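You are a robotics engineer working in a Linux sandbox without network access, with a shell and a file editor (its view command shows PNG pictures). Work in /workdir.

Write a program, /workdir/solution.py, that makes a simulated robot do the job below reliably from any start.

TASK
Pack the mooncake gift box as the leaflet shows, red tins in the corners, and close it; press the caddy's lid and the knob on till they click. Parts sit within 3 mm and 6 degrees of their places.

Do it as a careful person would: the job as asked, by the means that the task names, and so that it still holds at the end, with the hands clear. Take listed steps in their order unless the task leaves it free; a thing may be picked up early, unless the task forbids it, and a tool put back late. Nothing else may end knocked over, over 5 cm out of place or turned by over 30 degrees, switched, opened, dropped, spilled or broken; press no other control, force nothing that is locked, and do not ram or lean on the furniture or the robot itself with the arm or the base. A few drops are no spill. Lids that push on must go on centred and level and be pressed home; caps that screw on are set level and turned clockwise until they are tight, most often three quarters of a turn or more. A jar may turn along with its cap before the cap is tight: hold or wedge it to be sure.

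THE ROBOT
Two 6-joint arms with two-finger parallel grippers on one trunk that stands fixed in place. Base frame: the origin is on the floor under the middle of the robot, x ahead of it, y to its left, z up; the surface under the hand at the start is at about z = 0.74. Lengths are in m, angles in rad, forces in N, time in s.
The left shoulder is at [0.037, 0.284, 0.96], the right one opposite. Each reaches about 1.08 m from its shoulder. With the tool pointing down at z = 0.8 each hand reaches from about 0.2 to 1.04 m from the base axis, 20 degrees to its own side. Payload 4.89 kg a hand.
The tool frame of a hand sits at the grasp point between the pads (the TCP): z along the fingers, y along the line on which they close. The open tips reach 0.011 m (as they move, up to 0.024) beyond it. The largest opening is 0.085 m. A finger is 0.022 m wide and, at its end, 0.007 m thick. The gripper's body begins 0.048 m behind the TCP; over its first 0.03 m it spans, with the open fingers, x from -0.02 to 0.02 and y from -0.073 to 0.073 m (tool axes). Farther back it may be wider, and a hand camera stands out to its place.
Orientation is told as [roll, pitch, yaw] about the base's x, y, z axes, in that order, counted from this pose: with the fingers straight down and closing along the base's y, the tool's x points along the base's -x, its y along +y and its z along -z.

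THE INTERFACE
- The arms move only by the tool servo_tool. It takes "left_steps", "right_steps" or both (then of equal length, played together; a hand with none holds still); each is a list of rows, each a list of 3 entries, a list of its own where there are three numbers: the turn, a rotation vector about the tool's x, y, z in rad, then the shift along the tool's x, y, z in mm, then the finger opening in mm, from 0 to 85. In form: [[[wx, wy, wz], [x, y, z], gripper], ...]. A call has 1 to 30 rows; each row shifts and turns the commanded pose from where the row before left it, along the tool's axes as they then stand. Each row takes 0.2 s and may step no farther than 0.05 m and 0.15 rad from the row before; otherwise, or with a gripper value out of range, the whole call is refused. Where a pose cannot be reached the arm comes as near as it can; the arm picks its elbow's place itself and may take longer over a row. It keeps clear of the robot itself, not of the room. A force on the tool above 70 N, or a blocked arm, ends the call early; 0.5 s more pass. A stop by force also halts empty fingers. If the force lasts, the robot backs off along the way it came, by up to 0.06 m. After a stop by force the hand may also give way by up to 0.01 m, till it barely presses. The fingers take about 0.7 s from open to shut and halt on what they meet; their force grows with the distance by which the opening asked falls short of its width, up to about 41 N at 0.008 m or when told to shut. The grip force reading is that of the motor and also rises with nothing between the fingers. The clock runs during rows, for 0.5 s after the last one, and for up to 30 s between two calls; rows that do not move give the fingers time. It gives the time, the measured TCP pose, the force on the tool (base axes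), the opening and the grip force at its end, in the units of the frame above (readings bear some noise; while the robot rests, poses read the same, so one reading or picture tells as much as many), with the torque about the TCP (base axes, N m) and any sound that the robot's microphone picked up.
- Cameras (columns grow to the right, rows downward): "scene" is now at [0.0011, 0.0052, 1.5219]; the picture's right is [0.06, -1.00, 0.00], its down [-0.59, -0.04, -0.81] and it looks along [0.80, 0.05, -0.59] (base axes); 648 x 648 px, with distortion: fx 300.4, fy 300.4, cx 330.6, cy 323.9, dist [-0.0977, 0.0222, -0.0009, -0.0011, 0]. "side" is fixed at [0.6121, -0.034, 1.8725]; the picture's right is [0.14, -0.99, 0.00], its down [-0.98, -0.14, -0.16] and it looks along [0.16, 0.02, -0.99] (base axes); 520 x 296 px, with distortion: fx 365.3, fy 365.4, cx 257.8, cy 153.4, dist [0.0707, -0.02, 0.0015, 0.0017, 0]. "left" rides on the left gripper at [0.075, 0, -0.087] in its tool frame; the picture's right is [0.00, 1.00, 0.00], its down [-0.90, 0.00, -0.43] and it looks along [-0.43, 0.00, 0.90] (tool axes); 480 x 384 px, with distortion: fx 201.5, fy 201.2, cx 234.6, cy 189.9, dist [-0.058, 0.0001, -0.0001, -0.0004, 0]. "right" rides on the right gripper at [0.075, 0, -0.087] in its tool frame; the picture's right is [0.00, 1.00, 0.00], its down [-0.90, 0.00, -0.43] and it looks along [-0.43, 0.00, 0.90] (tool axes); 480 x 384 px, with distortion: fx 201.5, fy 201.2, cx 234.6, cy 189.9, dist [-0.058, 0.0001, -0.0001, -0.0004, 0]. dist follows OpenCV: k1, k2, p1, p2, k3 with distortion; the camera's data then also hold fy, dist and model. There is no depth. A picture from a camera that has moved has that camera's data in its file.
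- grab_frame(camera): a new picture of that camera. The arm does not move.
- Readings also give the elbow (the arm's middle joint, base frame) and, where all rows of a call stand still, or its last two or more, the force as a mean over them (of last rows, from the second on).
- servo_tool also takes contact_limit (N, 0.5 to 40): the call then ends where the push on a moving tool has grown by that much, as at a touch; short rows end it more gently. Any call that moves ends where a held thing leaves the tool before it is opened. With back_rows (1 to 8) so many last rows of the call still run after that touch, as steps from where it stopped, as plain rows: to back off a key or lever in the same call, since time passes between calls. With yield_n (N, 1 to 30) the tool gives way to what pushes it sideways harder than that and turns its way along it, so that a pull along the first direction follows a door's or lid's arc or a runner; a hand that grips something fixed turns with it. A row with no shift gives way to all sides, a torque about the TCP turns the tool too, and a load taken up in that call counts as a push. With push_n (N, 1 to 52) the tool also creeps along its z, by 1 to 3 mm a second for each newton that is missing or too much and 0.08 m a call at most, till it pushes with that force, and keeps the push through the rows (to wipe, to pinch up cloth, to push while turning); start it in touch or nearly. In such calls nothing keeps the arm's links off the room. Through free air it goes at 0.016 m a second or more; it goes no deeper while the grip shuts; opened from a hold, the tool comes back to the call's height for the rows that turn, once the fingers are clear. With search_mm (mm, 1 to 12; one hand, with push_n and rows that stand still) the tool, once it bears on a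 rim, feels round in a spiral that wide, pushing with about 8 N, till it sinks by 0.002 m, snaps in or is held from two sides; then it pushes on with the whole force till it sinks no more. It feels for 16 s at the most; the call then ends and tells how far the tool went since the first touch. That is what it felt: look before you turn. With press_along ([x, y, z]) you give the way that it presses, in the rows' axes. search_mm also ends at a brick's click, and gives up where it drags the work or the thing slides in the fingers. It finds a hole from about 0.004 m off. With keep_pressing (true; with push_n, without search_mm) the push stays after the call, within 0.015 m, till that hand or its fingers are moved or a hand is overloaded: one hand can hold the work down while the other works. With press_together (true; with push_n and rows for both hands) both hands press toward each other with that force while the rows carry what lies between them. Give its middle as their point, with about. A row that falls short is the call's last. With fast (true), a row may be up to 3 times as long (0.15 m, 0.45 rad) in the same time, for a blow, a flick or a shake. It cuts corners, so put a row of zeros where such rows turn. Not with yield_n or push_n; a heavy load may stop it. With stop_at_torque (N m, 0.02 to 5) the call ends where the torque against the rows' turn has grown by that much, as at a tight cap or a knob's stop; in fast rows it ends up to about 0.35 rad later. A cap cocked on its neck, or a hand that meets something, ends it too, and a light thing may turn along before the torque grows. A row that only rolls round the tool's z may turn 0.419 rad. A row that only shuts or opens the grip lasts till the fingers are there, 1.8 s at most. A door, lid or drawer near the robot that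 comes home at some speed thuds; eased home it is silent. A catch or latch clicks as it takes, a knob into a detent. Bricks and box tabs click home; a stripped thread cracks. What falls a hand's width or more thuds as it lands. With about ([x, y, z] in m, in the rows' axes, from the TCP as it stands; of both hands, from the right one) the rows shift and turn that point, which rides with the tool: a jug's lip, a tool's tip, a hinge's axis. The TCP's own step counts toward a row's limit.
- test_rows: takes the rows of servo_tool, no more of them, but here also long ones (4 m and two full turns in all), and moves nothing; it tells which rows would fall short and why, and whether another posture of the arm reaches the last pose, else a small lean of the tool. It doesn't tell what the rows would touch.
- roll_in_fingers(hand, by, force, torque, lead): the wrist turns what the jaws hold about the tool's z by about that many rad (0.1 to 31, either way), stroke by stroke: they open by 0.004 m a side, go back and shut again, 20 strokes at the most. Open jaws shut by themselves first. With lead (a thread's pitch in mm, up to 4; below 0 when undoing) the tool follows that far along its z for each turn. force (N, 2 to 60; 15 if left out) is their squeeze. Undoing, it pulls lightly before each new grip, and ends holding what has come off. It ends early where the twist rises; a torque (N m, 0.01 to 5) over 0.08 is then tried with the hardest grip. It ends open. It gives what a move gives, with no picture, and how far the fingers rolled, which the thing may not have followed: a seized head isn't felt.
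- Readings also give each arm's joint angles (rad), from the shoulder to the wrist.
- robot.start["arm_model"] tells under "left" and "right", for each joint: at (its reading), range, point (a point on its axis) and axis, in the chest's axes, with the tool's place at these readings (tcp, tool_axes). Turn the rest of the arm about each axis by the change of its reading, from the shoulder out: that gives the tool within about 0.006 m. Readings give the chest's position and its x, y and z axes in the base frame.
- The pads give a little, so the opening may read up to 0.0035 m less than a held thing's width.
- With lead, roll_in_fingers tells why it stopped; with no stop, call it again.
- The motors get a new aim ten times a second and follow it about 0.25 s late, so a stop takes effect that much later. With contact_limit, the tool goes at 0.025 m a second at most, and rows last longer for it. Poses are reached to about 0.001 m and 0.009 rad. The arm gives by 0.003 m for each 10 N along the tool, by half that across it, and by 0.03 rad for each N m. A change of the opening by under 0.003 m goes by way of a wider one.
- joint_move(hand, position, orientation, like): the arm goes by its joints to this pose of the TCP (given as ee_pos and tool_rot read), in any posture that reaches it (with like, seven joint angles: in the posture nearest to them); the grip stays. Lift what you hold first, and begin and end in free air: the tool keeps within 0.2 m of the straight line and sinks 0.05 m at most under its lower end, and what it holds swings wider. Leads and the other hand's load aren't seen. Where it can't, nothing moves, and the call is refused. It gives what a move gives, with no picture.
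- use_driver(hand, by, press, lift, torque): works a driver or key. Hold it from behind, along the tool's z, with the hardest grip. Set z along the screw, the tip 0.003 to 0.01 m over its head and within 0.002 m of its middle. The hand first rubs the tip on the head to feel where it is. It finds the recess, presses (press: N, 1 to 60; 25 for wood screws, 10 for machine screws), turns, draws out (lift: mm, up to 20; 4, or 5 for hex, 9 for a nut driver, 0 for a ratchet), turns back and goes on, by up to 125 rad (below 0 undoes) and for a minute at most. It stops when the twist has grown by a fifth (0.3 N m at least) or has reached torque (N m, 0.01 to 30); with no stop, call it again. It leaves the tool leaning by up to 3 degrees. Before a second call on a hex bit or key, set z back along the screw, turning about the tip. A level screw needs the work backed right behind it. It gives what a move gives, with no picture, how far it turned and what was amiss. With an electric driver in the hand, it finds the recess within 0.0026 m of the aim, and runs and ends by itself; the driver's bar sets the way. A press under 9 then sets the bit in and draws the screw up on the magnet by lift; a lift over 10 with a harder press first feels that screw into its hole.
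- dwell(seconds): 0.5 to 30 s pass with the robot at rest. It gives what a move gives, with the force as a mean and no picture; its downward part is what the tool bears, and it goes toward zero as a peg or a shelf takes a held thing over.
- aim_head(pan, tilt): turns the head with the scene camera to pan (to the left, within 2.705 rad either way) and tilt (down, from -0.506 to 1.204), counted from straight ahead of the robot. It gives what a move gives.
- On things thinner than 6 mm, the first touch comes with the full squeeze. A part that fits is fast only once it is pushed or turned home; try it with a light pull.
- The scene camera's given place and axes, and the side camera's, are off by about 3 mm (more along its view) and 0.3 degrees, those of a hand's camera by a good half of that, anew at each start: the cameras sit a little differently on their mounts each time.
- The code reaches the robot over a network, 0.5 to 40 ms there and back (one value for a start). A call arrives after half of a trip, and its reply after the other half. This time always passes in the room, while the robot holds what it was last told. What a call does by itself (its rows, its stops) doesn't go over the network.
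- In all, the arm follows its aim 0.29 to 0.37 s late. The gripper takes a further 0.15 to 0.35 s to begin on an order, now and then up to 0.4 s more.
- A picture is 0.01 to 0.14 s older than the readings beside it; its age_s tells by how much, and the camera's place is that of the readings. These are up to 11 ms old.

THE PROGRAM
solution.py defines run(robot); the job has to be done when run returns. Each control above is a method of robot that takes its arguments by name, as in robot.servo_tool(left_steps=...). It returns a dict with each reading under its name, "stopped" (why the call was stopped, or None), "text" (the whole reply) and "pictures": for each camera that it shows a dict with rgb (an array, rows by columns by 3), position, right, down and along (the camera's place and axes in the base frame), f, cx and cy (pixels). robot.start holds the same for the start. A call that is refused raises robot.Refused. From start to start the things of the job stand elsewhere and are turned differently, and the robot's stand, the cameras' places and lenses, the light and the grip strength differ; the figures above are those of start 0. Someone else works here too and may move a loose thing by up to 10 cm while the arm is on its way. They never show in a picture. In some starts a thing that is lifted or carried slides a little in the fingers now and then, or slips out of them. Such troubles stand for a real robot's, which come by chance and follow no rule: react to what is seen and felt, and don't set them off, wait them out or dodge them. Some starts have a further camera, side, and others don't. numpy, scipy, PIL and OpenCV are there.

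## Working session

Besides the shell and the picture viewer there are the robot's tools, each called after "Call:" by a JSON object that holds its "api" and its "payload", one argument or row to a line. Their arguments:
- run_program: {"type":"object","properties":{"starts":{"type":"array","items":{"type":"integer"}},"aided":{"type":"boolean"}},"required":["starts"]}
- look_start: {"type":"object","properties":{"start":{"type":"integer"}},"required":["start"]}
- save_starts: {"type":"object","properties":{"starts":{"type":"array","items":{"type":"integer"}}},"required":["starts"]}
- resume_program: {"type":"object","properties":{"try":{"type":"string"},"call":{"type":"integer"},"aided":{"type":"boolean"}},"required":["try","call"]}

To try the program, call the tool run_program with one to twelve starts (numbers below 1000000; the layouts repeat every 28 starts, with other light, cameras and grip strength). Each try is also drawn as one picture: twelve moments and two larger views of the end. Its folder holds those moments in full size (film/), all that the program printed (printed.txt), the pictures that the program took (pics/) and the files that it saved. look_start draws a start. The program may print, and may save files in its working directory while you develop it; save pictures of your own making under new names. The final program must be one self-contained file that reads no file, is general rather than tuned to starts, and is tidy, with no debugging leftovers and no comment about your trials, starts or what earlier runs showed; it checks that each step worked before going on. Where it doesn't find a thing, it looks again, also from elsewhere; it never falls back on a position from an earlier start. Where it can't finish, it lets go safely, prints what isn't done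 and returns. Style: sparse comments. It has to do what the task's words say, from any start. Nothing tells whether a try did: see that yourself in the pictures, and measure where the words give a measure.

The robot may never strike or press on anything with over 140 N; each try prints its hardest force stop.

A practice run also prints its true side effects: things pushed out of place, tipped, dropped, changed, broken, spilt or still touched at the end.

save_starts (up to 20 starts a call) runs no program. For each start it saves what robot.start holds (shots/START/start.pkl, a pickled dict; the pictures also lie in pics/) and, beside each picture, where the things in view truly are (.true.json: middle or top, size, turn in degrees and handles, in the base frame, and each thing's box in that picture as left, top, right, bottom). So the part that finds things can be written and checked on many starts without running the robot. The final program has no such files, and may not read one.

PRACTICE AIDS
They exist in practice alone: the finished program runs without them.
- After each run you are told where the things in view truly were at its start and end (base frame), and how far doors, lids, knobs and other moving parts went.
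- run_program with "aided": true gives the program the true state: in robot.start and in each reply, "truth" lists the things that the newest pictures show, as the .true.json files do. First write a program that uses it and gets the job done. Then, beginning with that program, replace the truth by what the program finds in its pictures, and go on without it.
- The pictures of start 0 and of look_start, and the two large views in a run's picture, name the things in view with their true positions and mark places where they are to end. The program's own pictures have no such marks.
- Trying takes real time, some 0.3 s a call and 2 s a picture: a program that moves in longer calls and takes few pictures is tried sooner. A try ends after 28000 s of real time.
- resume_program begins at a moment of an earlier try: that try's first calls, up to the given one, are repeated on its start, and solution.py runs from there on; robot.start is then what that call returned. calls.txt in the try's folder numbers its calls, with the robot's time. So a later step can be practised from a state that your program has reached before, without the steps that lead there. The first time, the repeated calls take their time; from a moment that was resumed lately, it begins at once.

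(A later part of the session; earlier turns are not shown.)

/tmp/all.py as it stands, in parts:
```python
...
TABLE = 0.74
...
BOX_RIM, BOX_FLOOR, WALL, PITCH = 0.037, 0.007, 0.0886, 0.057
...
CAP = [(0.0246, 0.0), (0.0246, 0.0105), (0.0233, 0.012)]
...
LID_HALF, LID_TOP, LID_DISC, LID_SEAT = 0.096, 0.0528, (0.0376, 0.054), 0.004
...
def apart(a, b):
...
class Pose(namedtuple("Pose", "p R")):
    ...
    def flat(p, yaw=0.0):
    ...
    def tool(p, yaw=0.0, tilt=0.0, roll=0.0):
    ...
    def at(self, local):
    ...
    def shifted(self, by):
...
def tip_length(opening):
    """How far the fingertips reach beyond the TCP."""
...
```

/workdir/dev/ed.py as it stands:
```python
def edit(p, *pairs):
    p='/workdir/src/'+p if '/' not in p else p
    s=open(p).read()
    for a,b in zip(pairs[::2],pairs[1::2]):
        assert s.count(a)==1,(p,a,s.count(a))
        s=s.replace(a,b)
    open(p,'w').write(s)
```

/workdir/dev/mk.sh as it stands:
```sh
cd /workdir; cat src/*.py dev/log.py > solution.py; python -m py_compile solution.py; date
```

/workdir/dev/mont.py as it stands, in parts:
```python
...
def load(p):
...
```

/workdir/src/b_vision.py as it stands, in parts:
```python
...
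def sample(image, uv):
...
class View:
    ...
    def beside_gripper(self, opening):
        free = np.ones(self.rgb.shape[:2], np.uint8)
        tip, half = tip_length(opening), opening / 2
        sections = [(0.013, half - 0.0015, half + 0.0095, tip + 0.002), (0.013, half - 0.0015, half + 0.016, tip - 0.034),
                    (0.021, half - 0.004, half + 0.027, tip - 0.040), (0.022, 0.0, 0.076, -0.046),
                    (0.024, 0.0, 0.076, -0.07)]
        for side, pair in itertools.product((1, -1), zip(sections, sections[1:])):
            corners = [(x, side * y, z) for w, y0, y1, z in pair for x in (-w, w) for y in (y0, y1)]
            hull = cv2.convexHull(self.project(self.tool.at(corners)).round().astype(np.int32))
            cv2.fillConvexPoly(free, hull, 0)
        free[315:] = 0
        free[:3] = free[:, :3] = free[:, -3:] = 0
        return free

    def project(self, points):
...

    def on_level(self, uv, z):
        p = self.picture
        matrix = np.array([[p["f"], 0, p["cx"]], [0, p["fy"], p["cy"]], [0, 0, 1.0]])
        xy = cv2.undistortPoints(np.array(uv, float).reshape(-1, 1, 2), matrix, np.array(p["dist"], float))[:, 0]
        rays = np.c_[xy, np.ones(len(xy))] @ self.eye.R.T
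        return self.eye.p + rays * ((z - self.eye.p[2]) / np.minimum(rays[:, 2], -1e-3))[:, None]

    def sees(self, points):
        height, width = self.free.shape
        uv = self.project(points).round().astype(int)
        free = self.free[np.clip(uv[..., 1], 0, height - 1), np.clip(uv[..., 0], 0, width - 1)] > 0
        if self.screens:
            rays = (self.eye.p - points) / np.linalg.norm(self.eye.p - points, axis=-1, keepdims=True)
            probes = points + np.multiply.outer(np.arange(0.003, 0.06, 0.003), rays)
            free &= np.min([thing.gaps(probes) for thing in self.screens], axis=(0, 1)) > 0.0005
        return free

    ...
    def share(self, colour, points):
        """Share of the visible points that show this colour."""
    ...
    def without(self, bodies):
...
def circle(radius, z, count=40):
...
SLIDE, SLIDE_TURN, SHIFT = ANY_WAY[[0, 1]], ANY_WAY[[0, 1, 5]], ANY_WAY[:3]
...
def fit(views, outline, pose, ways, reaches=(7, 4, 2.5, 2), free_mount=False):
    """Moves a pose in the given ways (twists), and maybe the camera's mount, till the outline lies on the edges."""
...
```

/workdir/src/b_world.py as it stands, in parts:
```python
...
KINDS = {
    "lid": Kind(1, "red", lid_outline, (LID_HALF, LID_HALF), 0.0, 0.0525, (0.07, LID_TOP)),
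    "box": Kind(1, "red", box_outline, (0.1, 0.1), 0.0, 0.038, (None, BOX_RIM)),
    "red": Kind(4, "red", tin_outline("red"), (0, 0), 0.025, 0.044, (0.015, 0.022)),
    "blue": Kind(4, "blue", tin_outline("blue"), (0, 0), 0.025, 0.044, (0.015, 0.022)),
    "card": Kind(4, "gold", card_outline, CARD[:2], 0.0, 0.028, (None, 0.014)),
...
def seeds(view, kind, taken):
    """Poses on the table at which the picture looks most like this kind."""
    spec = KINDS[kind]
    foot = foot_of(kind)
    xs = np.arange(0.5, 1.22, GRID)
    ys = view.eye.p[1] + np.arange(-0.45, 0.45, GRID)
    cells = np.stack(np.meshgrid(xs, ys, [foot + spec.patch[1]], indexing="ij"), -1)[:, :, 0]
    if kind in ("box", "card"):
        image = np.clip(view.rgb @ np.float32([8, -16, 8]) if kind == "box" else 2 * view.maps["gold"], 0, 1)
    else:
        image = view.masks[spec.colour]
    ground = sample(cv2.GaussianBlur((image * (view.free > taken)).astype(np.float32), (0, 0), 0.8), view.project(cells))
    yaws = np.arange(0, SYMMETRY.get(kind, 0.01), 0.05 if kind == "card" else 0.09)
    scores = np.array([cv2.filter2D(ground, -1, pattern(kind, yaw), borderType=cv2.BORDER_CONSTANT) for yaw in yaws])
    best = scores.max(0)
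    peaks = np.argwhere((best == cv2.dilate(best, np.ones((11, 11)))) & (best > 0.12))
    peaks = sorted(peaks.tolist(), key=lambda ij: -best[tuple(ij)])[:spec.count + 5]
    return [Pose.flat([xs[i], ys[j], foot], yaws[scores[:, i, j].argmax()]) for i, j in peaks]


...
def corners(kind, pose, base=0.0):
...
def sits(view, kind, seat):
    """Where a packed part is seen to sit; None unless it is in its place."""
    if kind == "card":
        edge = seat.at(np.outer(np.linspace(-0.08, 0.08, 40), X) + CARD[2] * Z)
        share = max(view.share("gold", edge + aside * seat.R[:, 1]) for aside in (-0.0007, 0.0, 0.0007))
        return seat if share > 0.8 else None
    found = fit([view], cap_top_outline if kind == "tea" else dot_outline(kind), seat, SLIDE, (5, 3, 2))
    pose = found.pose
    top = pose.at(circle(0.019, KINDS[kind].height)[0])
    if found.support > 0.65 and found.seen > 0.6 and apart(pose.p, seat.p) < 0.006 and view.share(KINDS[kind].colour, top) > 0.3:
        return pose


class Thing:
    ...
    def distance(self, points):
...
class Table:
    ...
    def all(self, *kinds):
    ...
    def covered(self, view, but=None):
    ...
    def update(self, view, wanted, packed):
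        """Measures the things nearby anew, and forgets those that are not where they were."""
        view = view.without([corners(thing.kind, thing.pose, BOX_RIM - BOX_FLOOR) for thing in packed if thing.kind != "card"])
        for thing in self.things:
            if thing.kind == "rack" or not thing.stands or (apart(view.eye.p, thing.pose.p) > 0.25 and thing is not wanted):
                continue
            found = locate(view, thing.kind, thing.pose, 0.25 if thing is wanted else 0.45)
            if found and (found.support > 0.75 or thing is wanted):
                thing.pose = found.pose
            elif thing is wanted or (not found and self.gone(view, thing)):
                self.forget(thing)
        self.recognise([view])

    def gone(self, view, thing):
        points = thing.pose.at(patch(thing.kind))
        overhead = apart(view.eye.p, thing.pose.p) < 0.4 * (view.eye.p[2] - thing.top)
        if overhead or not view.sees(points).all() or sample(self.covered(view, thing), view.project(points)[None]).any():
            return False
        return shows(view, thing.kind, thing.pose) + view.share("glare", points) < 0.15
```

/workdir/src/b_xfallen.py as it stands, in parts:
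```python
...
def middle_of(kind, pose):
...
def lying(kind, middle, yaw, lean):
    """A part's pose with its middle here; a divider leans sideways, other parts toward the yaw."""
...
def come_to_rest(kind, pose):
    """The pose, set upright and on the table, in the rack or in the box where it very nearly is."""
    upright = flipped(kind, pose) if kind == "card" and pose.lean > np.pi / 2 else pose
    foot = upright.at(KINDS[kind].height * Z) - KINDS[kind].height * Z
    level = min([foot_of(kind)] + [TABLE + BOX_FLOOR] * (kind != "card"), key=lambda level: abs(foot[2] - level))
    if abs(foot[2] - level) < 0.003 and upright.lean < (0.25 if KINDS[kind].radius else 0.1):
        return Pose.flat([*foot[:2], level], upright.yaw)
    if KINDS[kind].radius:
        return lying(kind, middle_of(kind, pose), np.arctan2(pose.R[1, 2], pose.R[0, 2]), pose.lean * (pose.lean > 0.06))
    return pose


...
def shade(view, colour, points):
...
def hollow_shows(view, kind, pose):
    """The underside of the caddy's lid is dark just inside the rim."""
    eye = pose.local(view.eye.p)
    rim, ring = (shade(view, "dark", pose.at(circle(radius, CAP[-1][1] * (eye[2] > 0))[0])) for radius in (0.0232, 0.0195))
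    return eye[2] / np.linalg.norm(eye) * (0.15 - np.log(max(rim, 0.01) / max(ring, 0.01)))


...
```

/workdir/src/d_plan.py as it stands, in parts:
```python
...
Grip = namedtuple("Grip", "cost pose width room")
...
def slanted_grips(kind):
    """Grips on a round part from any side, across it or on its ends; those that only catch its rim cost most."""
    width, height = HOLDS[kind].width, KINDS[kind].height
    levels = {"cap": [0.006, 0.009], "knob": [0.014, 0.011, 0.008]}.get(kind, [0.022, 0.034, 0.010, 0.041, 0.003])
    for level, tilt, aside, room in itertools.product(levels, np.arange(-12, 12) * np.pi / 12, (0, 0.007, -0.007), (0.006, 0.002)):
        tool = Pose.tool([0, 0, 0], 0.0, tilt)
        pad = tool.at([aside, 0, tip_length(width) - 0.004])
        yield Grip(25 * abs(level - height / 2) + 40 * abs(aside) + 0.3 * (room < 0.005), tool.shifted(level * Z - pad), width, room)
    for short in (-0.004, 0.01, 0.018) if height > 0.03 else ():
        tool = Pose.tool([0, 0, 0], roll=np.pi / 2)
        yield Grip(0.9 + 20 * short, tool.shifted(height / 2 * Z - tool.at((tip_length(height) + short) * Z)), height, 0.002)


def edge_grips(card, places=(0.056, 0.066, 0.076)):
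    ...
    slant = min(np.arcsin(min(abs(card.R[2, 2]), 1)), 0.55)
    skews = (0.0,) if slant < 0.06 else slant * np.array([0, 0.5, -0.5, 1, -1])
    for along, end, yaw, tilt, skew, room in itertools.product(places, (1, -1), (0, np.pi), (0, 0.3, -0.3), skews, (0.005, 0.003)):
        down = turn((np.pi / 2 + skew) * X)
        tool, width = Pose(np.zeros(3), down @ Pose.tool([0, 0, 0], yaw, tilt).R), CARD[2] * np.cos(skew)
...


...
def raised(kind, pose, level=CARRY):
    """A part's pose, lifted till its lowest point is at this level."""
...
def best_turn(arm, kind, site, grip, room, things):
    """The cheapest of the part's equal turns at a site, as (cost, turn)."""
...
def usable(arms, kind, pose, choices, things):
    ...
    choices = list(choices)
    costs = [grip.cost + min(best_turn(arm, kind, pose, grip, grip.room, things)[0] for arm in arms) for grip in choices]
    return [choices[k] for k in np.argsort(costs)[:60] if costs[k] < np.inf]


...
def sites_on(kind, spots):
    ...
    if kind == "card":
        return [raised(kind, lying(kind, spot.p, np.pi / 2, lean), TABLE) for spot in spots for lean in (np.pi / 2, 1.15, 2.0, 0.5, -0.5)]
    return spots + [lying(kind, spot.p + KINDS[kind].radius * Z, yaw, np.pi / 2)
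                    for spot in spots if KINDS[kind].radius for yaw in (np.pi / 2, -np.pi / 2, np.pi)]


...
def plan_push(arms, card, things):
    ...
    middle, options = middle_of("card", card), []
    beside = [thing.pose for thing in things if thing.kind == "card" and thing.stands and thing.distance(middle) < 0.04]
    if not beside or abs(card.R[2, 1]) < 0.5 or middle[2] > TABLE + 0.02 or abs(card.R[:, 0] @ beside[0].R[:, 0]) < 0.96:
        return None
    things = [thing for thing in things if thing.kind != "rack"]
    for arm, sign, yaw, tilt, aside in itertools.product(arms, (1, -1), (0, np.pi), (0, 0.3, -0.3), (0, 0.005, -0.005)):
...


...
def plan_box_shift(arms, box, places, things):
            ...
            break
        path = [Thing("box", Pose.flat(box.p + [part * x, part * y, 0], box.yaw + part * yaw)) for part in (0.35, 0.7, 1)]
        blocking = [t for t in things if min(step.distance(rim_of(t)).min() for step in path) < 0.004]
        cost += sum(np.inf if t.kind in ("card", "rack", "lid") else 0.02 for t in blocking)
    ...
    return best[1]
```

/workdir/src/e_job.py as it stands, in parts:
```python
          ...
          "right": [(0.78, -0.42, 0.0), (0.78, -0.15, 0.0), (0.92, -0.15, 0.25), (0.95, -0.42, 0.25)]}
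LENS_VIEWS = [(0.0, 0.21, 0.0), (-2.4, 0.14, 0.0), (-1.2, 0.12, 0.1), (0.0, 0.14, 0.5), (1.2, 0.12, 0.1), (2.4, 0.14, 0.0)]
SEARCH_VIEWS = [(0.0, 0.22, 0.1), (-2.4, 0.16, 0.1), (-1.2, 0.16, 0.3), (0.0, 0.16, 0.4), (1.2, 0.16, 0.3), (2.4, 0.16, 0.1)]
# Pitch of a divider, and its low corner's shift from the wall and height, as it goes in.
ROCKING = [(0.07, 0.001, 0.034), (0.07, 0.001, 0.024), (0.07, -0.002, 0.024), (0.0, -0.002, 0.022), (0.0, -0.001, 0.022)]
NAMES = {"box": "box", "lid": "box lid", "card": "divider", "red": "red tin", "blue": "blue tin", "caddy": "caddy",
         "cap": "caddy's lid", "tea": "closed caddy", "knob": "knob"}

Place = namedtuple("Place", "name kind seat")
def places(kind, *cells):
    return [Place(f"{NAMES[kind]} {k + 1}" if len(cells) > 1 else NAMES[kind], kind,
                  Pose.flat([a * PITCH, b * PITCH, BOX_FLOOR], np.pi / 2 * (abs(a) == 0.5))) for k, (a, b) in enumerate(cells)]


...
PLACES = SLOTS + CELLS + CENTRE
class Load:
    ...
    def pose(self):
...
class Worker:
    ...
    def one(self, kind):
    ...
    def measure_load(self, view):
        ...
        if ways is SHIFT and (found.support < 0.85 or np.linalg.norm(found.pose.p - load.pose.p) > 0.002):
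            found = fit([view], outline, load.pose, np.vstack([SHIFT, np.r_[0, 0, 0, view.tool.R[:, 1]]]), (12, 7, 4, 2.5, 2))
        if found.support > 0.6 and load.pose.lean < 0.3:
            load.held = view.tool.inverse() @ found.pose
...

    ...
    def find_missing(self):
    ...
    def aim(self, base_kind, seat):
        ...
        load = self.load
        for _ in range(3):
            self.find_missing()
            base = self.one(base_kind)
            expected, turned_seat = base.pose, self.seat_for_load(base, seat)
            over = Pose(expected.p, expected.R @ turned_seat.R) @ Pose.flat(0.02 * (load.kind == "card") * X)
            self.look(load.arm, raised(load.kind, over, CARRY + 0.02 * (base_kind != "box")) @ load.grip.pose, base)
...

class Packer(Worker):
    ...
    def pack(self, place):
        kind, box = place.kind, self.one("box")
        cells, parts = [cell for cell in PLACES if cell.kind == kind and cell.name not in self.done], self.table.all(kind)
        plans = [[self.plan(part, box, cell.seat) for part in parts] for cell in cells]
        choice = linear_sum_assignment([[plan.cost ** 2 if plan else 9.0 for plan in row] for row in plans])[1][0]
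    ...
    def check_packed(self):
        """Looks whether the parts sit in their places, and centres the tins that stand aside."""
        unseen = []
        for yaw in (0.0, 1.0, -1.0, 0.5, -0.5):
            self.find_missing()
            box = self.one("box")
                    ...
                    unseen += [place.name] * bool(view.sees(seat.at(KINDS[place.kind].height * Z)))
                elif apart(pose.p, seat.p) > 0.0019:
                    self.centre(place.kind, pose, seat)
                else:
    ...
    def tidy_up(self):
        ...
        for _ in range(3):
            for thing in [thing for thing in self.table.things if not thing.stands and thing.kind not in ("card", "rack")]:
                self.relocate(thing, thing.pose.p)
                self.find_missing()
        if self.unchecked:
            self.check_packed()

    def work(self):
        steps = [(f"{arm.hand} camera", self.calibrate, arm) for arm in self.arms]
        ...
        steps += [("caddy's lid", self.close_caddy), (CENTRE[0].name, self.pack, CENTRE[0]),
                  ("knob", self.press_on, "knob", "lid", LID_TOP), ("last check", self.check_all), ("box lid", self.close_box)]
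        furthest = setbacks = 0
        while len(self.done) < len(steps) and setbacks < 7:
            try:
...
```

```bash
cd /workdir; grep -l on_level dev/*.py; python - <<'E'
exec(open('/workdir/dev/ed.py').read())
s=open('src/b_vision.py').read()
a=s.index('    def on_level'); b=s.index('    def sees')
open('src/b_vision.py','w').write(s[:a]+s[b:])
edit('b_vision.py', '''        sections = [(0.013, half - 0.0015, half + 0.0095, tip + 0.002), (0.013, half - 0.0015, half + 0.016, tip - 0.034),
                    (0.021, half - 0.004, half + 0.027, tip - 0.040), (0.022, 0.0, 0.076, -0.046),
                    (0.024, 0.0, 0.076, -0.07)]
''','''        sections = [(0.013, half - 0.0015, half + 0.0095, tip + 0.002),
                    (0.013, half - 0.0015, half + 0.016, tip - 0.034),
                    (0.021, half - 0.004, half + 0.027, tip - 0.040),
                    (0.022, 0.0, 0.076, -0.046), (0.024, 0.0, 0.076, -0.07)]
''',
'''            corners = [(x, side * y, z) for w, y0, y1, z in pair for x in (-w, w) for y in (y0, y1)]
            hull = cv2.convexHull(self.project(self.tool.at(corners)).round().astype(np.int32))
''','''            points = [(x, side * y, z) for w, y0, y1, z in pair for x in (-w, w) for y in (y0, y1)]
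            hull = cv2.convexHull(self.project(self.tool.at(points)).round().astype(np.int32))
''')
edit('b_world.py', '''    ground = sample(cv2.GaussianBlur((image * (view.free > taken)).astype(np.float32), (0, 0), 0.8), view.project(cells))
''','''    image = cv2.GaussianBlur((image * (view.free > taken)).astype(np.float32), (0, 0), 0.8)
    ground = sample(image, view.project(cells))
''',
'''    pose = found.pose
    top = pose.at(circle(0.019, KINDS[kind].height)[0])
    if found.support > 0.65 and found.seen > 0.6 and apart(pose.p, seat.p) < 0.006 and view.share(KINDS[kind].colour, top) > 0.3:
        return pose
''','''    share = view.share(KINDS[kind].colour, found.pose.at(circle(0.019, KINDS[kind].height)[0]))
    if found.support > 0.65 and found.seen > 0.6 and apart(found.pose.p, seat.p) < 0.006 and share > 0.3:
        return found.pose
''',
'''        view = view.without([corners(thing.kind, thing.pose, BOX_RIM - BOX_FLOOR) for thing in packed if thing.kind != "card"])
        for thing in self.things:
            if thing.kind == "rack" or not thing.stands or (apart(view.eye.p, thing.pose.p) > 0.25 and thing is not wanted):
''','''        view = view.without([corners(t.kind, t.pose, BOX_RIM - BOX_FLOOR) for t in packed if t.kind != "card"])
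        for thing in self.things:
            nearby = thing is wanted or apart(view.eye.p, thing.pose.p) <= 0.25
            if thing.kind == "rack" or not thing.stands or not nearby:
''',
'''        if overhead or not view.sees(points).all() or sample(self.covered(view, thing), view.project(points)[None]).any():
            return False
''','''        if overhead or not view.sees(points).all():
            return False
        if sample(self.covered(view, thing), view.project(points)[None]).any():
            return False
''')
edit('b_xfallen.py','''        return lying(kind, middle_of(kind, pose), np.arctan2(pose.R[1, 2], pose.R[0, 2]), pose.lean * (pose.lean > 0.06))
''','''        yaw = np.arctan2(pose.R[1, 2], pose.R[0, 2])
        return lying(kind, middle_of(kind, pose), yaw, pose.lean if pose.lean > 0.06 else 0.0)
''',
'''    rim, ring = (shade(view, "dark", pose.at(circle(radius, CAP[-1][1] * (eye[2] > 0))[0])) for radius in (0.0232, 0.0195))
''','''    face = CAP[-1][1] if eye[2] > 0 else 0.0
    rim, ring = (shade(view, "dark", pose.at(circle(radius, face)[0])) for radius in (0.0232, 0.0195))
''')
edit('d_plan.py','''    for level, tilt, aside, room in itertools.product(levels, np.arange(-12, 12) * np.pi / 12, (0, 0.007, -0.007), (0.006, 0.002)):
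''','''    tilts = np.arange(-12, 12) * np.pi / 12
    for level, tilt, aside, room in itertools.product(levels, tilts, (0, 0.007, -0.007), (0.006, 0.002)):
''',
'''        yield Grip(25 * abs(level - height / 2) + 40 * abs(aside) + 0.3 * (room < 0.005), tool.shifted(level * Z - pad), width, room)
''','''        cost = 25 * abs(level - height / 2) + 40 * abs(aside) + 0.3 * (room < 0.005)
        yield Grip(cost, tool.shifted(level * Z - pad), width, room)
''',
'''        yield Grip(0.9 + 20 * short, tool.shifted(height / 2 * Z - tool.at((tip_length(height) + short) * Z)), height, 0.002)
''','''        axis = tool.at((tip_length(height) + short) * Z)
        yield Grip(0.9 + 20 * short, tool.shifted(height / 2 * Z - axis), height, 0.002)
''',
'''    for along, end, yaw, tilt, skew, room in itertools.product(places, (1, -1), (0, np.pi), (0, 0.3, -0.3), skews, (0.005, 0.003)):
''','''    ways = itertools.product(places, (1, -1), (0, np.pi), (0, 0.3, -0.3), skews, (0.005, 0.003))
    for along, end, yaw, tilt, skew, room in ways:
''',
'''    return [choices[k] for k in np.argsort(costs)[:60] if costs[k] < np.inf]
''','''    return [choices[k] for k in np.argsort(costs)[:60] if costs[k] < np.inf]
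''',
'''    costs = [grip.cost + min(best_turn(arm, kind, pose, grip, grip.room, things)[0] for arm in arms) for grip in choices]
''','''    costs = [min(best_turn(arm, kind, pose, grip, grip.room, things)[0] for arm in arms) + grip.cost
             for grip in choices]
''',
'''        return [raised(kind, lying(kind, spot.p, np.pi / 2, lean), TABLE) for spot in spots for lean in (np.pi / 2, 1.15, 2.0, 0.5, -0.5)]
''','''        return [raised(kind, lying(kind, spot.p, np.pi / 2, lean), TABLE)
                for spot in spots for lean in (np.pi / 2, 1.15, 2.0, 0.5, -0.5)]
''',
'''    beside = [thing.pose for thing in things if thing.kind == "card" and thing.stands and thing.distance(middle) < 0.04]
    if not beside or abs(card.R[2, 1]) < 0.5 or middle[2] > TABLE + 0.02 or abs(card.R[:, 0] @ beside[0].R[:, 0]) < 0.96:
        return None
''','''    beside = [t.pose for t in things if t.kind == "card" and t.stands and t.distance(middle) < 0.04]
    lies = abs(card.R[2, 1]) >= 0.5 and middle[2] <= TABLE + 0.02
    if not (lies and beside and abs(card.R[:, 0] @ beside[0].R[:, 0]) >= 0.96):
        return None
''',
'''        path = [Thing("box", Pose.flat(box.p + [part * x, part * y, 0], box.yaw + part * yaw)) for part in (0.35, 0.7, 1)]
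''','''        path = [Thing("box", Pose.flat(box.p + [k * x, k * y, 0], box.yaw + k * yaw)) for k in (0.35, 0.7, 1)]
''')
edit('e_job.py','''LENS_VIEWS = [(0.0, 0.21, 0.0), (-2.4, 0.14, 0.0), (-1.2, 0.12, 0.1), (0.0, 0.14, 0.5), (1.2, 0.12, 0.1), (2.4, 0.14, 0.0)]
SEARCH_VIEWS = [(0.0, 0.22, 0.1), (-2.4, 0.16, 0.1), (-1.2, 0.16, 0.3), (0.0, 0.16, 0.4), (1.2, 0.16, 0.3), (2.4, 0.16, 0.1)]
''','''LENS_VIEWS = [(0.0, 0.21, 0.0), (-2.4, 0.14, 0.0), (-1.2, 0.12, 0.1),
              (0.0, 0.14, 0.5), (1.2, 0.12, 0.1), (2.4, 0.14, 0.0)]
SEARCH_VIEWS = [(0.0, 0.22, 0.1), (-2.4, 0.16, 0.1), (-1.2, 0.16, 0.3),
                (0.0, 0.16, 0.4), (1.2, 0.16, 0.3), (2.4, 0.16, 0.1)]
''',
'''ROCKING = [(0.07, 0.001, 0.034), (0.07, 0.001, 0.024), (0.07, -0.002, 0.024), (0.0, -0.002, 0.022), (0.0, -0.001, 0.022)]
''','''ROCKING = [(0.07, 0.001, 0.034), (0.07, 0.001, 0.024), (0.07, -0.002, 0.024),
           (0.0, -0.002, 0.022), (0.0, -0.001, 0.022)]
''',
'''    return [Place(f"{NAMES[kind]} {k + 1}" if len(cells) > 1 else NAMES[kind], kind,
                  Pose.flat([a * PITCH, b * PITCH, BOX_FLOOR], np.pi / 2 * (abs(a) == 0.5))) for k, (a, b) in enumerate(cells)]
''','''    """Seats in the box, from their coordinates in cells; a divider on a half step along x lies crosswise."""
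    return [Place(f"{NAMES[kind]} {k + 1}" if len(cells) > 1 else NAMES[kind], kind,
                  Pose.flat([a * PITCH, b * PITCH, BOX_FLOOR], np.pi / 2 * (abs(a) == 0.5)))
            for k, (a, b) in enumerate(cells)]
''',
'''            found = fit([view], outline, load.pose, np.vstack([SHIFT, np.r_[0, 0, 0, view.tool.R[:, 1]]]), (12, 7, 4, 2.5, 2))
''','''            swivel = np.r_[0, 0, 0, view.tool.R[:, 1]]
            found = fit([view], outline, load.pose, np.vstack([SHIFT, swivel]), (12, 7, 4, 2.5, 2))
''',
'''        cells, parts = [cell for cell in PLACES if cell.kind == kind and cell.name not in self.done], self.table.all(kind)
''','''        cells = [cell for cell in PLACES if cell.kind == kind and cell.name not in self.done]
        parts = self.table.all(kind)
''',
'''            for thing in [thing for thing in self.table.things if not thing.stands and thing.kind not in ("card", "rack")]:
''','''            for thing in [t for t in self.table.things if not t.stands and t.kind not in ("card", "rack")]:
''',
'''                  ("knob", self.press_on, "knob", "lid", LID_TOP), ("last check", self.check_all), ("box lid", self.close_box)]
''','''                  ("knob", self.press_on, "knob", "lid", LID_TOP),
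                  ("last check", self.check_all), ("box lid", self.close_box)]
''')
E
awk 'length>120{print FILENAME":"FNR": "length": "$0}' src/*.py; sh dev/mk.sh
```

```text
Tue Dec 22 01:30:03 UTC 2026
```

```bash
cd /workdir; python - <<'E'
exec(open('/workdir/dev/ed.py').read())
edit('e_job.py','''        if self.unchecked:
            self.check_packed()
''','''        if self.unchecked:
            self.check_packed()
            self.find_missing()
''',
'''        for _ in range(3):
            self.find_missing()
            base = self.one(base_kind)
''','''        for _ in range(3):
            if not self.table.all(base_kind):
                self.find_missing()
            base = self.one(base_kind)
''',
'''        for yaw in (0.0, 1.0, -1.0, 0.5, -0.5):
''','''        for yaw, allowed in CHECKS:
''',
'''                elif apart(pose.p, seat.p) > 0.0019:
''','''                elif apart(pose.p, seat.p) > allowed:
''',
'''# Pitch of a divider,''','''# Yaw of each look at a packed part, and how far the part may then stand from the middle of its place.
CHECKS = [(0.0, 0.0019), (1.0, 0.0019), (-1.0, 0.0021), (0.5, 0.0024), (-0.5, 0.0027)]
# Pitch of a divider,''')
E
sh dev/mk.sh
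```

```text
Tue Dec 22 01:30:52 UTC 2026
```

Call:
{"api": "run_program", "payload": {
  "starts": [96,97,112,113,114,115,116,117,118,119,120,121]
}}

```text
start 96: the program ran to its end; ended at 805 s after 448 calls; force stops 0; side effects: none; picture: runs/033_start96/film.png
truly, at the start (base frame, m): mooncake box base middle [0.865, 0.094, 0.758], turned -87.0 degrees; slotted card divider middle [0.693, -0.103, 0.759], turned -107.0 degrees; slotted card divider middle [0.728, -0.113, 0.759], turned -107.0 degrees; slotted card divider middle [0.762, -0.124, 0.759], turned -107.0 degrees; slotted card divider middle [0.797, -0.134, 0.759], turned -107.0 degrees; lotus mooncake tin middle [0.883, -0.308, 0.762], turned -30.0 degrees; lotus mooncake tin middle [0.72, -0.262, 0.762], turned 156.0 degrees; lotus mooncake tin middle [0.937, -0.117, 0.762], turned -170.0 degrees; lotus mooncake tin middle [0.907, -0.209, 0.762], turned 111.0 degrees; bean mooncake tin middle [0.707, 0.156, 0.762], turned -71.0 degrees; bean mooncake tin middle [0.788, -0.369, 0.762], turned -172.0 degrees; bean mooncake tin middle [0.92, -0.39, 0.762], turned -98.0 degrees; bean mooncake tin middle [1.048, -0.219, 0.762], turned 56.0 degrees; tea caddy middle [0.701, 0.262, 0.76], turned -76.0 degrees; mooncake box lid middle [0.866, 0.346, 0.771], turned 9.0 degrees; tea caddy lid middle [0.673, 0.39, 0.746], turned -35.0 degrees
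truly, at the end (base frame, m): mooncake box base middle [0.865, 0.095, 0.758], turned -86.0 degrees; slotted card divider middle [0.863, 0.124, 0.761], turned 4.0 degrees; slotted card divider middle [0.867, 0.066, 0.761], turned 4.0 degrees; slotted card divider middle [0.894, 0.097, 0.761], turned -86.0 degrees; slotted card divider middle [0.837, 0.093, 0.761], turned -86.0 degrees; lotus mooncake tin middle [0.812, 0.034, 0.769], turned -10.0 degrees; lotus mooncake tin middle [0.919, 0.157, 0.769], turned -168.0 degrees; lotus mooncake tin middle [0.804, 0.147, 0.769], turned -155.0 degrees; lotus mooncake tin middle [0.925, 0.041, 0.769], turned 133.0 degrees; bean mooncake tin middle [0.923, 0.1, 0.769], turned -113.0 degrees; bean mooncake tin middle [0.807, 0.091, 0.769], turned -107.0 degrees; bean mooncake tin middle [0.868, 0.038, 0.769], turned -65.0 degrees; bean mooncake tin middle [0.862, 0.151, 0.769], turned 79.0 degrees; tea caddy middle [0.865, 0.095, 0.767], turned -102.0 degrees; mooncake box lid middle [0.865, 0.095, 0.775], turned 4.0 degrees; tea caddy lid middle [0.865, 0.095, 0.785], turned -75.0 degrees
The box is packed and closed.

start 97: the program ran to its end; ended at 784 s after 435 calls; force stops 0; side effects: none; picture: runs/033_start97/film.png
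truly, at the start (base frame, m): mooncake box base middle [0.827, 0.138, 0.758], turned -90.0 degrees; slotted card divider middle [0.679, -0.1, 0.759], turned -101.0 degrees; slotted card divider middle [0.715, -0.107, 0.759], turned -101.0 degrees; slotted card divider middle [0.75, -0.114, 0.759], turned -101.0 degrees; slotted card divider middle [0.785, -0.121, 0.759], turned -101.0 degrees; lotus mooncake tin middle [0.672, 0.068, 0.762], turned -124.0 degrees; lotus mooncake tin middle [0.864, -0.126, 0.762], turned -71.0 degrees; lotus mooncake tin middle [0.907, -0.265, 0.762], turned -143.0 degrees; lotus mooncake tin middle [1.07, -0.19, 0.762], turned -13.0 degrees; bean mooncake tin middle [0.94, -0.386, 0.762], turned -152.0 degrees; bean mooncake tin middle [0.698, -0.293, 0.762], turned -46.0 degrees; bean mooncake tin middle [0.992, -0.001, 0.762], turned 171.0 degrees; bean mooncake tin middle [0.951, -0.163, 0.762], turned -36.0 degrees; tea caddy middle [0.677, 0.22, 0.76], turned -128.0 degrees; mooncake box lid middle [0.846, 0.433, 0.771], turned -116.0 degrees; tea caddy lid middle [0.66, 0.346, 0.746], turned -116.0 degrees
truly, at the end (base frame, m): mooncake box base middle [0.825, 0.142, 0.758], turned -90.0 degrees; slotted card divider middle [0.825, 0.171, 0.761], turned 0.0 degrees; slotted card divider middle [0.825, 0.113, 0.761], turned 0.0 degrees; slotted card divider middle [0.854, 0.141, 0.761], turned -90.0 degrees; slotted card divider middle [0.796, 0.142, 0.761], turned -90.0 degrees; lotus mooncake tin middle [0.88, 0.199, 0.769], turned -112.0 degrees; lotus mooncake tin middle [0.768, 0.084, 0.769], turned -53.0 degrees; lotus mooncake tin middle [0.768, 0.197, 0.769], turned -111.0 degrees; lotus mooncake tin middle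 [0.882, 0.085, 0.769], turned 3.0 degrees; bean mooncake tin middle [0.768, 0.141, 0.769], turned -93.0 degrees; bean mooncake tin middle [0.825, 0.199, 0.769], turned -17.0 degrees; bean mooncake tin middle [0.881, 0.143, 0.769], turned -177.0 degrees; bean mooncake tin middle [0.826, 0.085, 0.769], turned -19.0 degrees; tea caddy middle [0.824, 0.143, 0.767], turned -158.0 degrees; mooncake box lid middle [0.825, 0.142, 0.775], turned -180.0 degrees; tea caddy lid middle [0.824, 0.143, 0.785], turned -161.0 degrees
The box is packed and closed.

start 112: the program ran to its end; ended at 743 s after 395 calls; force stops 0; side effects: none; picture: runs/033_start112/film.png
truly, at the start (base frame, m): 
truly, at the end (base frame, m): mooncake box base middle [0.873, 0.132, 0.758], turned 93.0 degrees; slotted card divider middle [0.871, 0.16, 0.761], turned 3.0 degrees; slotted card divider middle [0.875, 0.103, 0.761], turned 3.0 degrees; slotted card divider middle [0.902, 0.133, 0.761], turned -87.0 degrees; slotted card divider middle [0.844, 0.13, 0.761], turned -87.0 degrees; lotus mooncake tin middle [0.927, 0.192, 0.769], turned -89.0 degrees; lotus mooncake tin middle [0.819, 0.071, 0.769], turned 16.0 degrees; lotus mooncake tin middle [0.812, 0.185, 0.769], turned 124.0 degrees; lotus mooncake tin middle [0.934, 0.078, 0.769], turned -162.0 degrees; bean mooncake tin middle [0.928, 0.135, 0.769], turned -103.0 degrees; bean mooncake tin middle [0.816, 0.129, 0.769], turned -126.0 degrees; bean mooncake tin middle [0.869, 0.188, 0.769], turned 84.0 degrees; bean mooncake tin middle [0.876, 0.075, 0.769], turned -66.0 degrees; tea caddy middle [0.874, 0.132, 0.767], turned -143.0 degrees; mooncake box lid middle [0.874, 0.133, 0.775], turned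 3.0 degrees; tea caddy lid middle [0.874, 0.132, 0.785], turned 113.0 degrees
The box is packed and closed.

start 113: the program ran to its end; ended at 777 s after 440 calls; force stops 0; side effects: none; picture: runs/033_start113/film.png
truly, at the start (base frame, m): 
truly, at the end (base frame, m): mooncake box base middle [0.826, 0.051, 0.758], turned -90.0 degrees; slotted card divider middle [0.826, 0.079, 0.761], turned 0.0 degrees; slotted card divider middle [0.826, 0.022, 0.761], turned 180.0 degrees; slotted card divider middle [0.854, 0.05, 0.761], turned -90.0 degrees; slotted card divider middle [0.797, 0.051, 0.761], turned -90.0 degrees; lotus mooncake tin middle [0.882, 0.108, 0.769], turned -80.0 degrees; lotus mooncake tin middle [0.769, -0.007, 0.769], turned -58.0 degrees; lotus mooncake tin middle [0.769, 0.108, 0.769], turned -165.0 degrees; lotus mooncake tin middle [0.883, -0.006, 0.769], turned -32.0 degrees; bean mooncake tin middle [0.883, 0.051, 0.769], turned -177.0 degrees; bean mooncake tin middle [0.824, 0.108, 0.769], turned 111.0 degrees; bean mooncake tin middle [0.769, 0.05, 0.769], turned -74.0 degrees; bean mooncake tin middle [0.825, -0.006, 0.769], turned -63.0 degrees; tea caddy middle [0.826, 0.051, 0.767], turned 65.0 degrees; mooncake box lid middle [0.827, 0.05, 0.775], turned -90.0 degrees; tea caddy lid middle [0.826, 0.051, 0.785], turned 36.0 degrees
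Setback: the fingers missed the red tin.
Setback: the red tin has moved.
The box is packed and closed.

start 114: the program ran to its end; ended at 765 s after 421 calls; force stops 0; side effects: none; picture: runs/033_start114/film.png
truly, at the start (base frame, m): 
truly, at the end (base frame, m): mooncake box base middle [0.882, 0.089, 0.758], turned -21.0 degrees; slotted card divider middle [0.892, 0.116, 0.761], turned -21.0 degrees; slotted card divider middle [0.871, 0.062, 0.761], turned -21.0 degrees; slotted card divider middle [0.909, 0.079, 0.761], turned -111.0 degrees; slotted card divider middle [0.855, 0.099, 0.761], turned -111.0 degrees; lotus mooncake tin middle [0.955, 0.123, 0.769], turned 61.0 degrees; lotus mooncake tin middle [0.848, 0.163, 0.769], turned 110.0 degrees; lotus mooncake tin middle [0.916, 0.015, 0.769], turned 69.0 degrees; lotus mooncake tin middle [0.808, 0.056, 0.769], turned -132.0 degrees; bean mooncake tin middle [0.935, 0.069, 0.769], turned -170.0 degrees; bean mooncake tin middle [0.828, 0.109, 0.769], turned -54.0 degrees; bean mooncake tin middle [0.861, 0.038, 0.769], turned -17.0 degrees; bean mooncake tin middle [0.901, 0.142, 0.769], turned -84.0 degrees; tea caddy middle [0.882, 0.09, 0.767], turned -73.0 degrees; mooncake box lid middle [0.882, 0.09, 0.775], turned -21.0 degrees; tea caddy lid middle [0.882, 0.09, 0.785], turned -109.0 degrees
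The box is packed and closed.

start 115: the program ran to its end; ended at 856 s after 469 calls; force stops 0; side effects: none; picture: runs/033_start115/film.png
truly, at the start (base frame, m): mooncake box base middle [0.88, 0.181, 0.758], turned 180.0 degrees; slotted card divider middle [0.653, -0.148, 0.759], turned -91.0 degrees; slotted card divider middle [0.689, -0.148, 0.759], turned -91.0 degrees; slotted card divider middle [0.725, -0.149, 0.759], turned -91.0 degrees; slotted card divider middle [0.761, -0.149, 0.759], turned -91.0 degrees; lotus mooncake tin middle [0.917, -0.029, 0.762], turned -127.0 degrees; lotus mooncake tin middle [0.87, -0.362, 0.762], turned 47.0 degrees; lotus mooncake tin middle [0.857, -0.119, 0.762], turned -22.0 degrees; lotus mooncake tin middle [0.94, -0.145, 0.762], turned 12.0 degrees; bean mooncake tin middle [0.676, 0.052, 0.762], turned -29.0 degrees; bean mooncake tin middle [0.771, -0.299, 0.762], turned -132.0 degrees; bean mooncake tin middle [0.997, -0.241, 0.762], turned 114.0 degrees; bean mooncake tin middle [0.975, -0.335, 0.762], turned -139.0 degrees; tea caddy middle [0.814, -0.009, 0.76], turned -108.0 degrees; mooncake box lid middle [0.886, 0.485, 0.771], turned 150.0 degrees; tea caddy lid middle [0.694, 0.287, 0.746], turned -65.0 degrees
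truly, at the end (base frame, m): mooncake box base middle [0.88, 0.186, 0.758], turned 180.0 degrees; slotted card divider middle [0.88, 0.215, 0.761], turned 0.0 degrees; slotted card divider middle [0.88, 0.157, 0.761], turned 0.0 degrees; slotted card divider middle [0.909, 0.186, 0.761], turned -90.0 degrees; slotted card divider middle [0.851, 0.186, 0.761], turned -90.0 degrees; lotus mooncake tin middle [0.936, 0.129, 0.769], turned -115.0 degrees; lotus mooncake tin middle [0.821, 0.131, 0.769], turned 75.0 degrees; lotus mooncake tin middle [0.937, 0.242, 0.769], turned -7.0 degrees; lotus mooncake tin middle [0.823, 0.243, 0.769], turned 41.0 degrees; bean mooncake tin middle [0.937, 0.185, 0.769], turned -70.0 degrees; bean mooncake tin middle [0.88, 0.243, 0.769], turned -100.0 degrees; bean mooncake tin middle [0.879, 0.13, 0.769], turned 128.0 degrees; bean mooncake tin middle [0.823, 0.186, 0.769], turned -77.0 degrees; tea caddy middle [0.88, 0.187, 0.767], turned -123.0 degrees; mooncake box lid middle [0.879, 0.187, 0.775], turned 90.0 degrees; tea caddy lid middle [0.88, 0.187, 0.785], turned -95.0 degrees
Setback: the fingers missed the blue tin.
Setback: the blue tin has moved.
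The box is packed and closed.

start 116: the program ran to its end; ended at 728 s after 407 calls; force stops 0; side effects: none; picture: runs/033_start116/film.png
truly, at the start (base frame, m): 
truly, at the end (base frame, m): mooncake box base middle [0.895, -0.06, 0.758], turned -17.0 degrees; slotted card divider middle [0.904, -0.032, 0.761], turned 163.0 degrees; slotted card divider middle [0.887, -0.087, 0.761], turned 163.0 degrees; slotted card divider middle [0.923, -0.068, 0.761], turned -107.0 degrees; slotted card divider middle [0.868, -0.051, 0.761], turned -107.0 degrees; lotus mooncake tin middle [0.933, -0.131, 0.769], turned -93.0 degrees; lotus mooncake tin middle [0.824, -0.097, 0.769], turned -178.0 degrees; lotus mooncake tin middle [0.857, 0.011, 0.769], turned 43.0 degrees; lotus mooncake tin middle [0.966, -0.022, 0.769], turned 109.0 degrees; bean mooncake tin middle [0.912, -0.005, 0.769], turned -159.0 degrees; bean mooncake tin middle [0.84, -0.043, 0.769], turned 115.0 degrees; bean mooncake tin middle [0.948, -0.077, 0.769], turned -91.0 degrees; bean mooncake tin middle [0.878, -0.114, 0.769], turned 104.0 degrees; tea caddy middle [0.895, -0.06, 0.767], turned 169.0 degrees; mooncake box lid middle [0.895, -0.059, 0.775], turned -107.0 degrees; tea caddy lid middle [0.895, -0.06, 0.785], turned 124.0 degrees
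The box is packed and closed.

start 117: the program ran to its end; ended at 709 s after 389 calls; force stops 0; side effects: none; picture: runs/033_start117/film.png
truly, at the start (base frame, m): 
truly, at the end (base frame, m): mooncake box base middle [0.867, 0.148, 0.758], turned 7.0 degrees; slotted card divider middle [0.864, 0.177, 0.761], turned 7.0 degrees; slotted card divider middle [0.871, 0.12, 0.761], turned 7.0 degrees; slotted card divider middle [0.896, 0.151, 0.761], turned -83.0 degrees; slotted card divider middle [0.838, 0.145, 0.761], turned -83.0 degrees; lotus mooncake tin middle [0.93, 0.099, 0.769], turned 73.0 degrees; lotus mooncake tin middle [0.916, 0.212, 0.769], turned 127.0 degrees; lotus mooncake tin middle [0.803, 0.197, 0.769], turned 174.0 degrees; lotus mooncake tin middle [0.816, 0.085, 0.769], turned 133.0 degrees; bean mooncake tin middle [0.923, 0.155, 0.769], turned 8.0 degrees; bean mooncake tin middle [0.872, 0.092, 0.769], turned 124.0 degrees; bean mooncake tin middle [0.861, 0.204, 0.769], turned 28.0 degrees; bean mooncake tin middle [0.811, 0.142, 0.769], turned -18.0 degrees; tea caddy middle [0.867, 0.148, 0.767], turned 9.0 degrees; mooncake box lid middle [0.866, 0.149, 0.775], turned 7.0 degrees; tea caddy lid middle [0.867, 0.148, 0.785], turned -119.0 degrees
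The box is packed and closed.

start 118: the program ran to its end; ended at 730 s after 416 calls; force stops 0; side effects: none; picture: runs/033_start118/film.png
truly, at the start (base frame, m): 
truly, at the end (base frame, m): mooncake box base middle [0.849, 0.11, 0.758], turned -87.0 degrees; slotted card divider middle [0.848, 0.139, 0.761], turned 3.0 degrees; slotted card divider middle [0.851, 0.081, 0.761], turned 3.0 degrees; slotted card divider middle [0.878, 0.111, 0.761], turned -87.0 degrees; slotted card divider middle [0.821, 0.109, 0.761], turned -87.0 degrees; lotus mooncake tin middle [0.795, 0.049, 0.769], turned 114.0 degrees; lotus mooncake tin middle [0.788, 0.164, 0.769], turned -48.0 degrees; lotus mooncake tin middle [0.903, 0.171, 0.769], turned 59.0 degrees; lotus mooncake tin middle [0.909, 0.055, 0.769], turned -86.0 degrees; bean mooncake tin middle [0.852, 0.053, 0.769], turned 25.0 degrees; bean mooncake tin middle [0.793, 0.107, 0.769], turned -161.0 degrees; bean mooncake tin middle [0.905, 0.114, 0.769], turned 71.0 degrees; bean mooncake tin middle [0.845, 0.167, 0.769], turned -156.0 degrees; tea caddy middle [0.849, 0.11, 0.767], turned -46.0 degrees; mooncake box lid middle [0.849, 0.111, 0.775], turned 93.0 degrees; tea caddy lid middle [0.849, 0.11, 0.785], turned 36.0 degrees
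The box is packed and closed.

start 119: the program ran to its end; ended at 737 s after 418 calls; force stops 0; side effects: none; picture: runs/033_start119/film.png
truly, at the start (base frame, m): 
truly, at the end (base frame, m): mooncake box base middle [0.827, -0.051, 0.758], turned -90.0 degrees; slotted card divider middle [0.827, -0.022, 0.761], turned -180.0 degrees; slotted card divider middle [0.827, -0.08, 0.761], turned -180.0 degrees; slotted card divider middle [0.855, -0.051, 0.761], turned -90.0 degrees; slotted card divider middle [0.797, -0.05, 0.761], turned -90.0 degrees; lotus mooncake tin middle [0.77, -0.108, 0.769], turned 130.0 degrees; lotus mooncake tin middle [0.885, 0.006, 0.769], turned 74.0 degrees; lotus mooncake tin middle [0.77, 0.006, 0.769], turned -74.0 degrees; lotus mooncake tin middle [0.884, -0.109, 0.769], turned -13.0 degrees; bean mooncake tin middle [0.827, -0.108, 0.769], turned 77.0 degrees; bean mooncake tin middle [0.77, -0.051, 0.769], turned -75.0 degrees; bean mooncake tin middle [0.826, 0.007, 0.769], turned 3.0 degrees; bean mooncake tin middle [0.885, -0.05, 0.769], turned 44.0 degrees; tea caddy middle [0.827, -0.051, 0.767], turned 39.0 degrees; mooncake box lid middle [0.827, -0.05, 0.775], turned -90.0 degrees; tea caddy lid middle [0.827, -0.051, 0.785], turned -76.0 degrees
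The box is packed and closed.

start 120: the program ran to its end; ended at 818 s after 442 calls; force stops 0; side effects: none; picture: runs/033_start120/film.png
truly, at the start (base frame, m): mooncake box base middle [0.897, 0.03, 0.758], turned 81.0 degrees; slotted card divider middle [0.663, -0.259, 0.759], turned -92.0 degrees; slotted card divider middle [0.699, -0.26, 0.759], turned -92.0 degrees; slotted card divider middle [0.735, -0.261, 0.759], turned -92.0 degrees; slotted card divider middle [0.771, -0.263, 0.759], turned -92.0 degrees; lotus mooncake tin middle [0.851, -0.237, 0.762], turned 56.0 degrees; lotus mooncake tin middle [0.916, -0.358, 0.762], turned -43.0 degrees; lotus mooncake tin middle [0.939, -0.242, 0.762], turned -3.0 degrees; lotus mooncake tin middle [0.831, -0.379, 0.762], turned -46.0 degrees; bean mooncake tin middle [1.024, -0.419, 0.762], turned 149.0 degrees; bean mooncake tin middle [0.756, -0.481, 0.762], turned 154.0 degrees; bean mooncake tin middle [0.863, -0.144, 0.762], turned -96.0 degrees; bean mooncake tin middle [0.938, -0.512, 0.762], turned -54.0 degrees; tea caddy middle [0.751, 0.385, 0.76], turned -13.0 degrees; mooncake box lid middle [0.916, 0.363, 0.771], turned 83.0 degrees; tea caddy lid middle [0.726, -0.04, 0.746], turned 24.0 degrees
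truly, at the end (base frame, m): mooncake box base middle [0.895, 0.028, 0.758], turned 82.0 degrees; slotted card divider middle [0.899, 0.057, 0.761], turned -9.0 degrees; slotted card divider middle [0.891, 0.0, 0.761], turned -8.0 degrees; slotted card divider middle [0.924, 0.024, 0.761], turned -98.0 degrees; slotted card divider middle [0.867, 0.032, 0.761], turned -98.0 degrees; lotus mooncake tin middle [0.96, 0.076, 0.769], turned 79.0 degrees; lotus mooncake tin middle [0.847, 0.093, 0.769], turned -8.0 degrees; lotus mooncake tin middle [0.83, -0.02, 0.769], turned 2.0 degrees; lotus mooncake tin middle [0.942, -0.036, 0.769], turned -24.0 degrees; bean mooncake tin middle [0.951, 0.019, 0.769], turned -156.0 degrees; bean mooncake tin middle [0.839, 0.036, 0.769], turned -156.0 degrees; bean mooncake tin middle [0.902, 0.084, 0.769], turned -87.0 degrees; bean mooncake tin middle [0.887, -0.028, 0.769], turned -31.0 degrees; tea caddy middle [0.895, 0.029, 0.767], turned -66.0 degrees; mooncake box lid middle [0.894, 0.028, 0.775], turned 82.0 degrees; tea caddy lid middle [0.895, 0.029, 0.785], turned 1.0 degrees
Setback: the fingers missed the red tin.
The box is packed and closed.

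start 121: the program ran to its end; ended at 733 s after 401 calls; force stops 0; side effects: none; picture: runs/033_start121/film.png
truly, at the start (base frame, m): 
truly, at the end (base frame, m): mooncake box base middle [0.76, 0.044, 0.758], turned 97.0 degrees; slotted card divider middle [0.756, 0.073, 0.761], turned 7.0 degrees; slotted card divider middle [0.763, 0.015, 0.761], turned -173.0 degrees; slotted card divider middle [0.788, 0.048, 0.761], turned -83.0 degrees; slotted card divider middle [0.731, 0.041, 0.761], turned -83.0 degrees; lotus mooncake tin middle [0.696, 0.094, 0.769], turned 39.0 degrees; lotus mooncake tin middle [0.822, -0.006, 0.769], turned 179.0 degrees; lotus mooncake tin middle [0.809, 0.108, 0.769], turned -28.0 degrees; lotus mooncake tin middle [0.71, -0.02, 0.769], turned 87.0 degrees; bean mooncake tin middle [0.816, 0.049, 0.769], turned 130.0 degrees; bean mooncake tin middle [0.703, 0.037, 0.769], turned 95.0 degrees; bean mooncake tin middle [0.754, 0.1, 0.769], turned -50.0 degrees; bean mooncake tin middle [0.767, -0.013, 0.769], turned -81.0 degrees; tea caddy middle [0.76, 0.044, 0.767], turned -120.0 degrees; mooncake box lid middle [0.759, 0.044, 0.775], turned -83.0 degrees; tea caddy lid middle [0.76, 0.044, 0.785], turned 59.0 degrees
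Setback: the fingers missed the red tin.
Setback: the red tin has moved.
The box is packed and closed.
```

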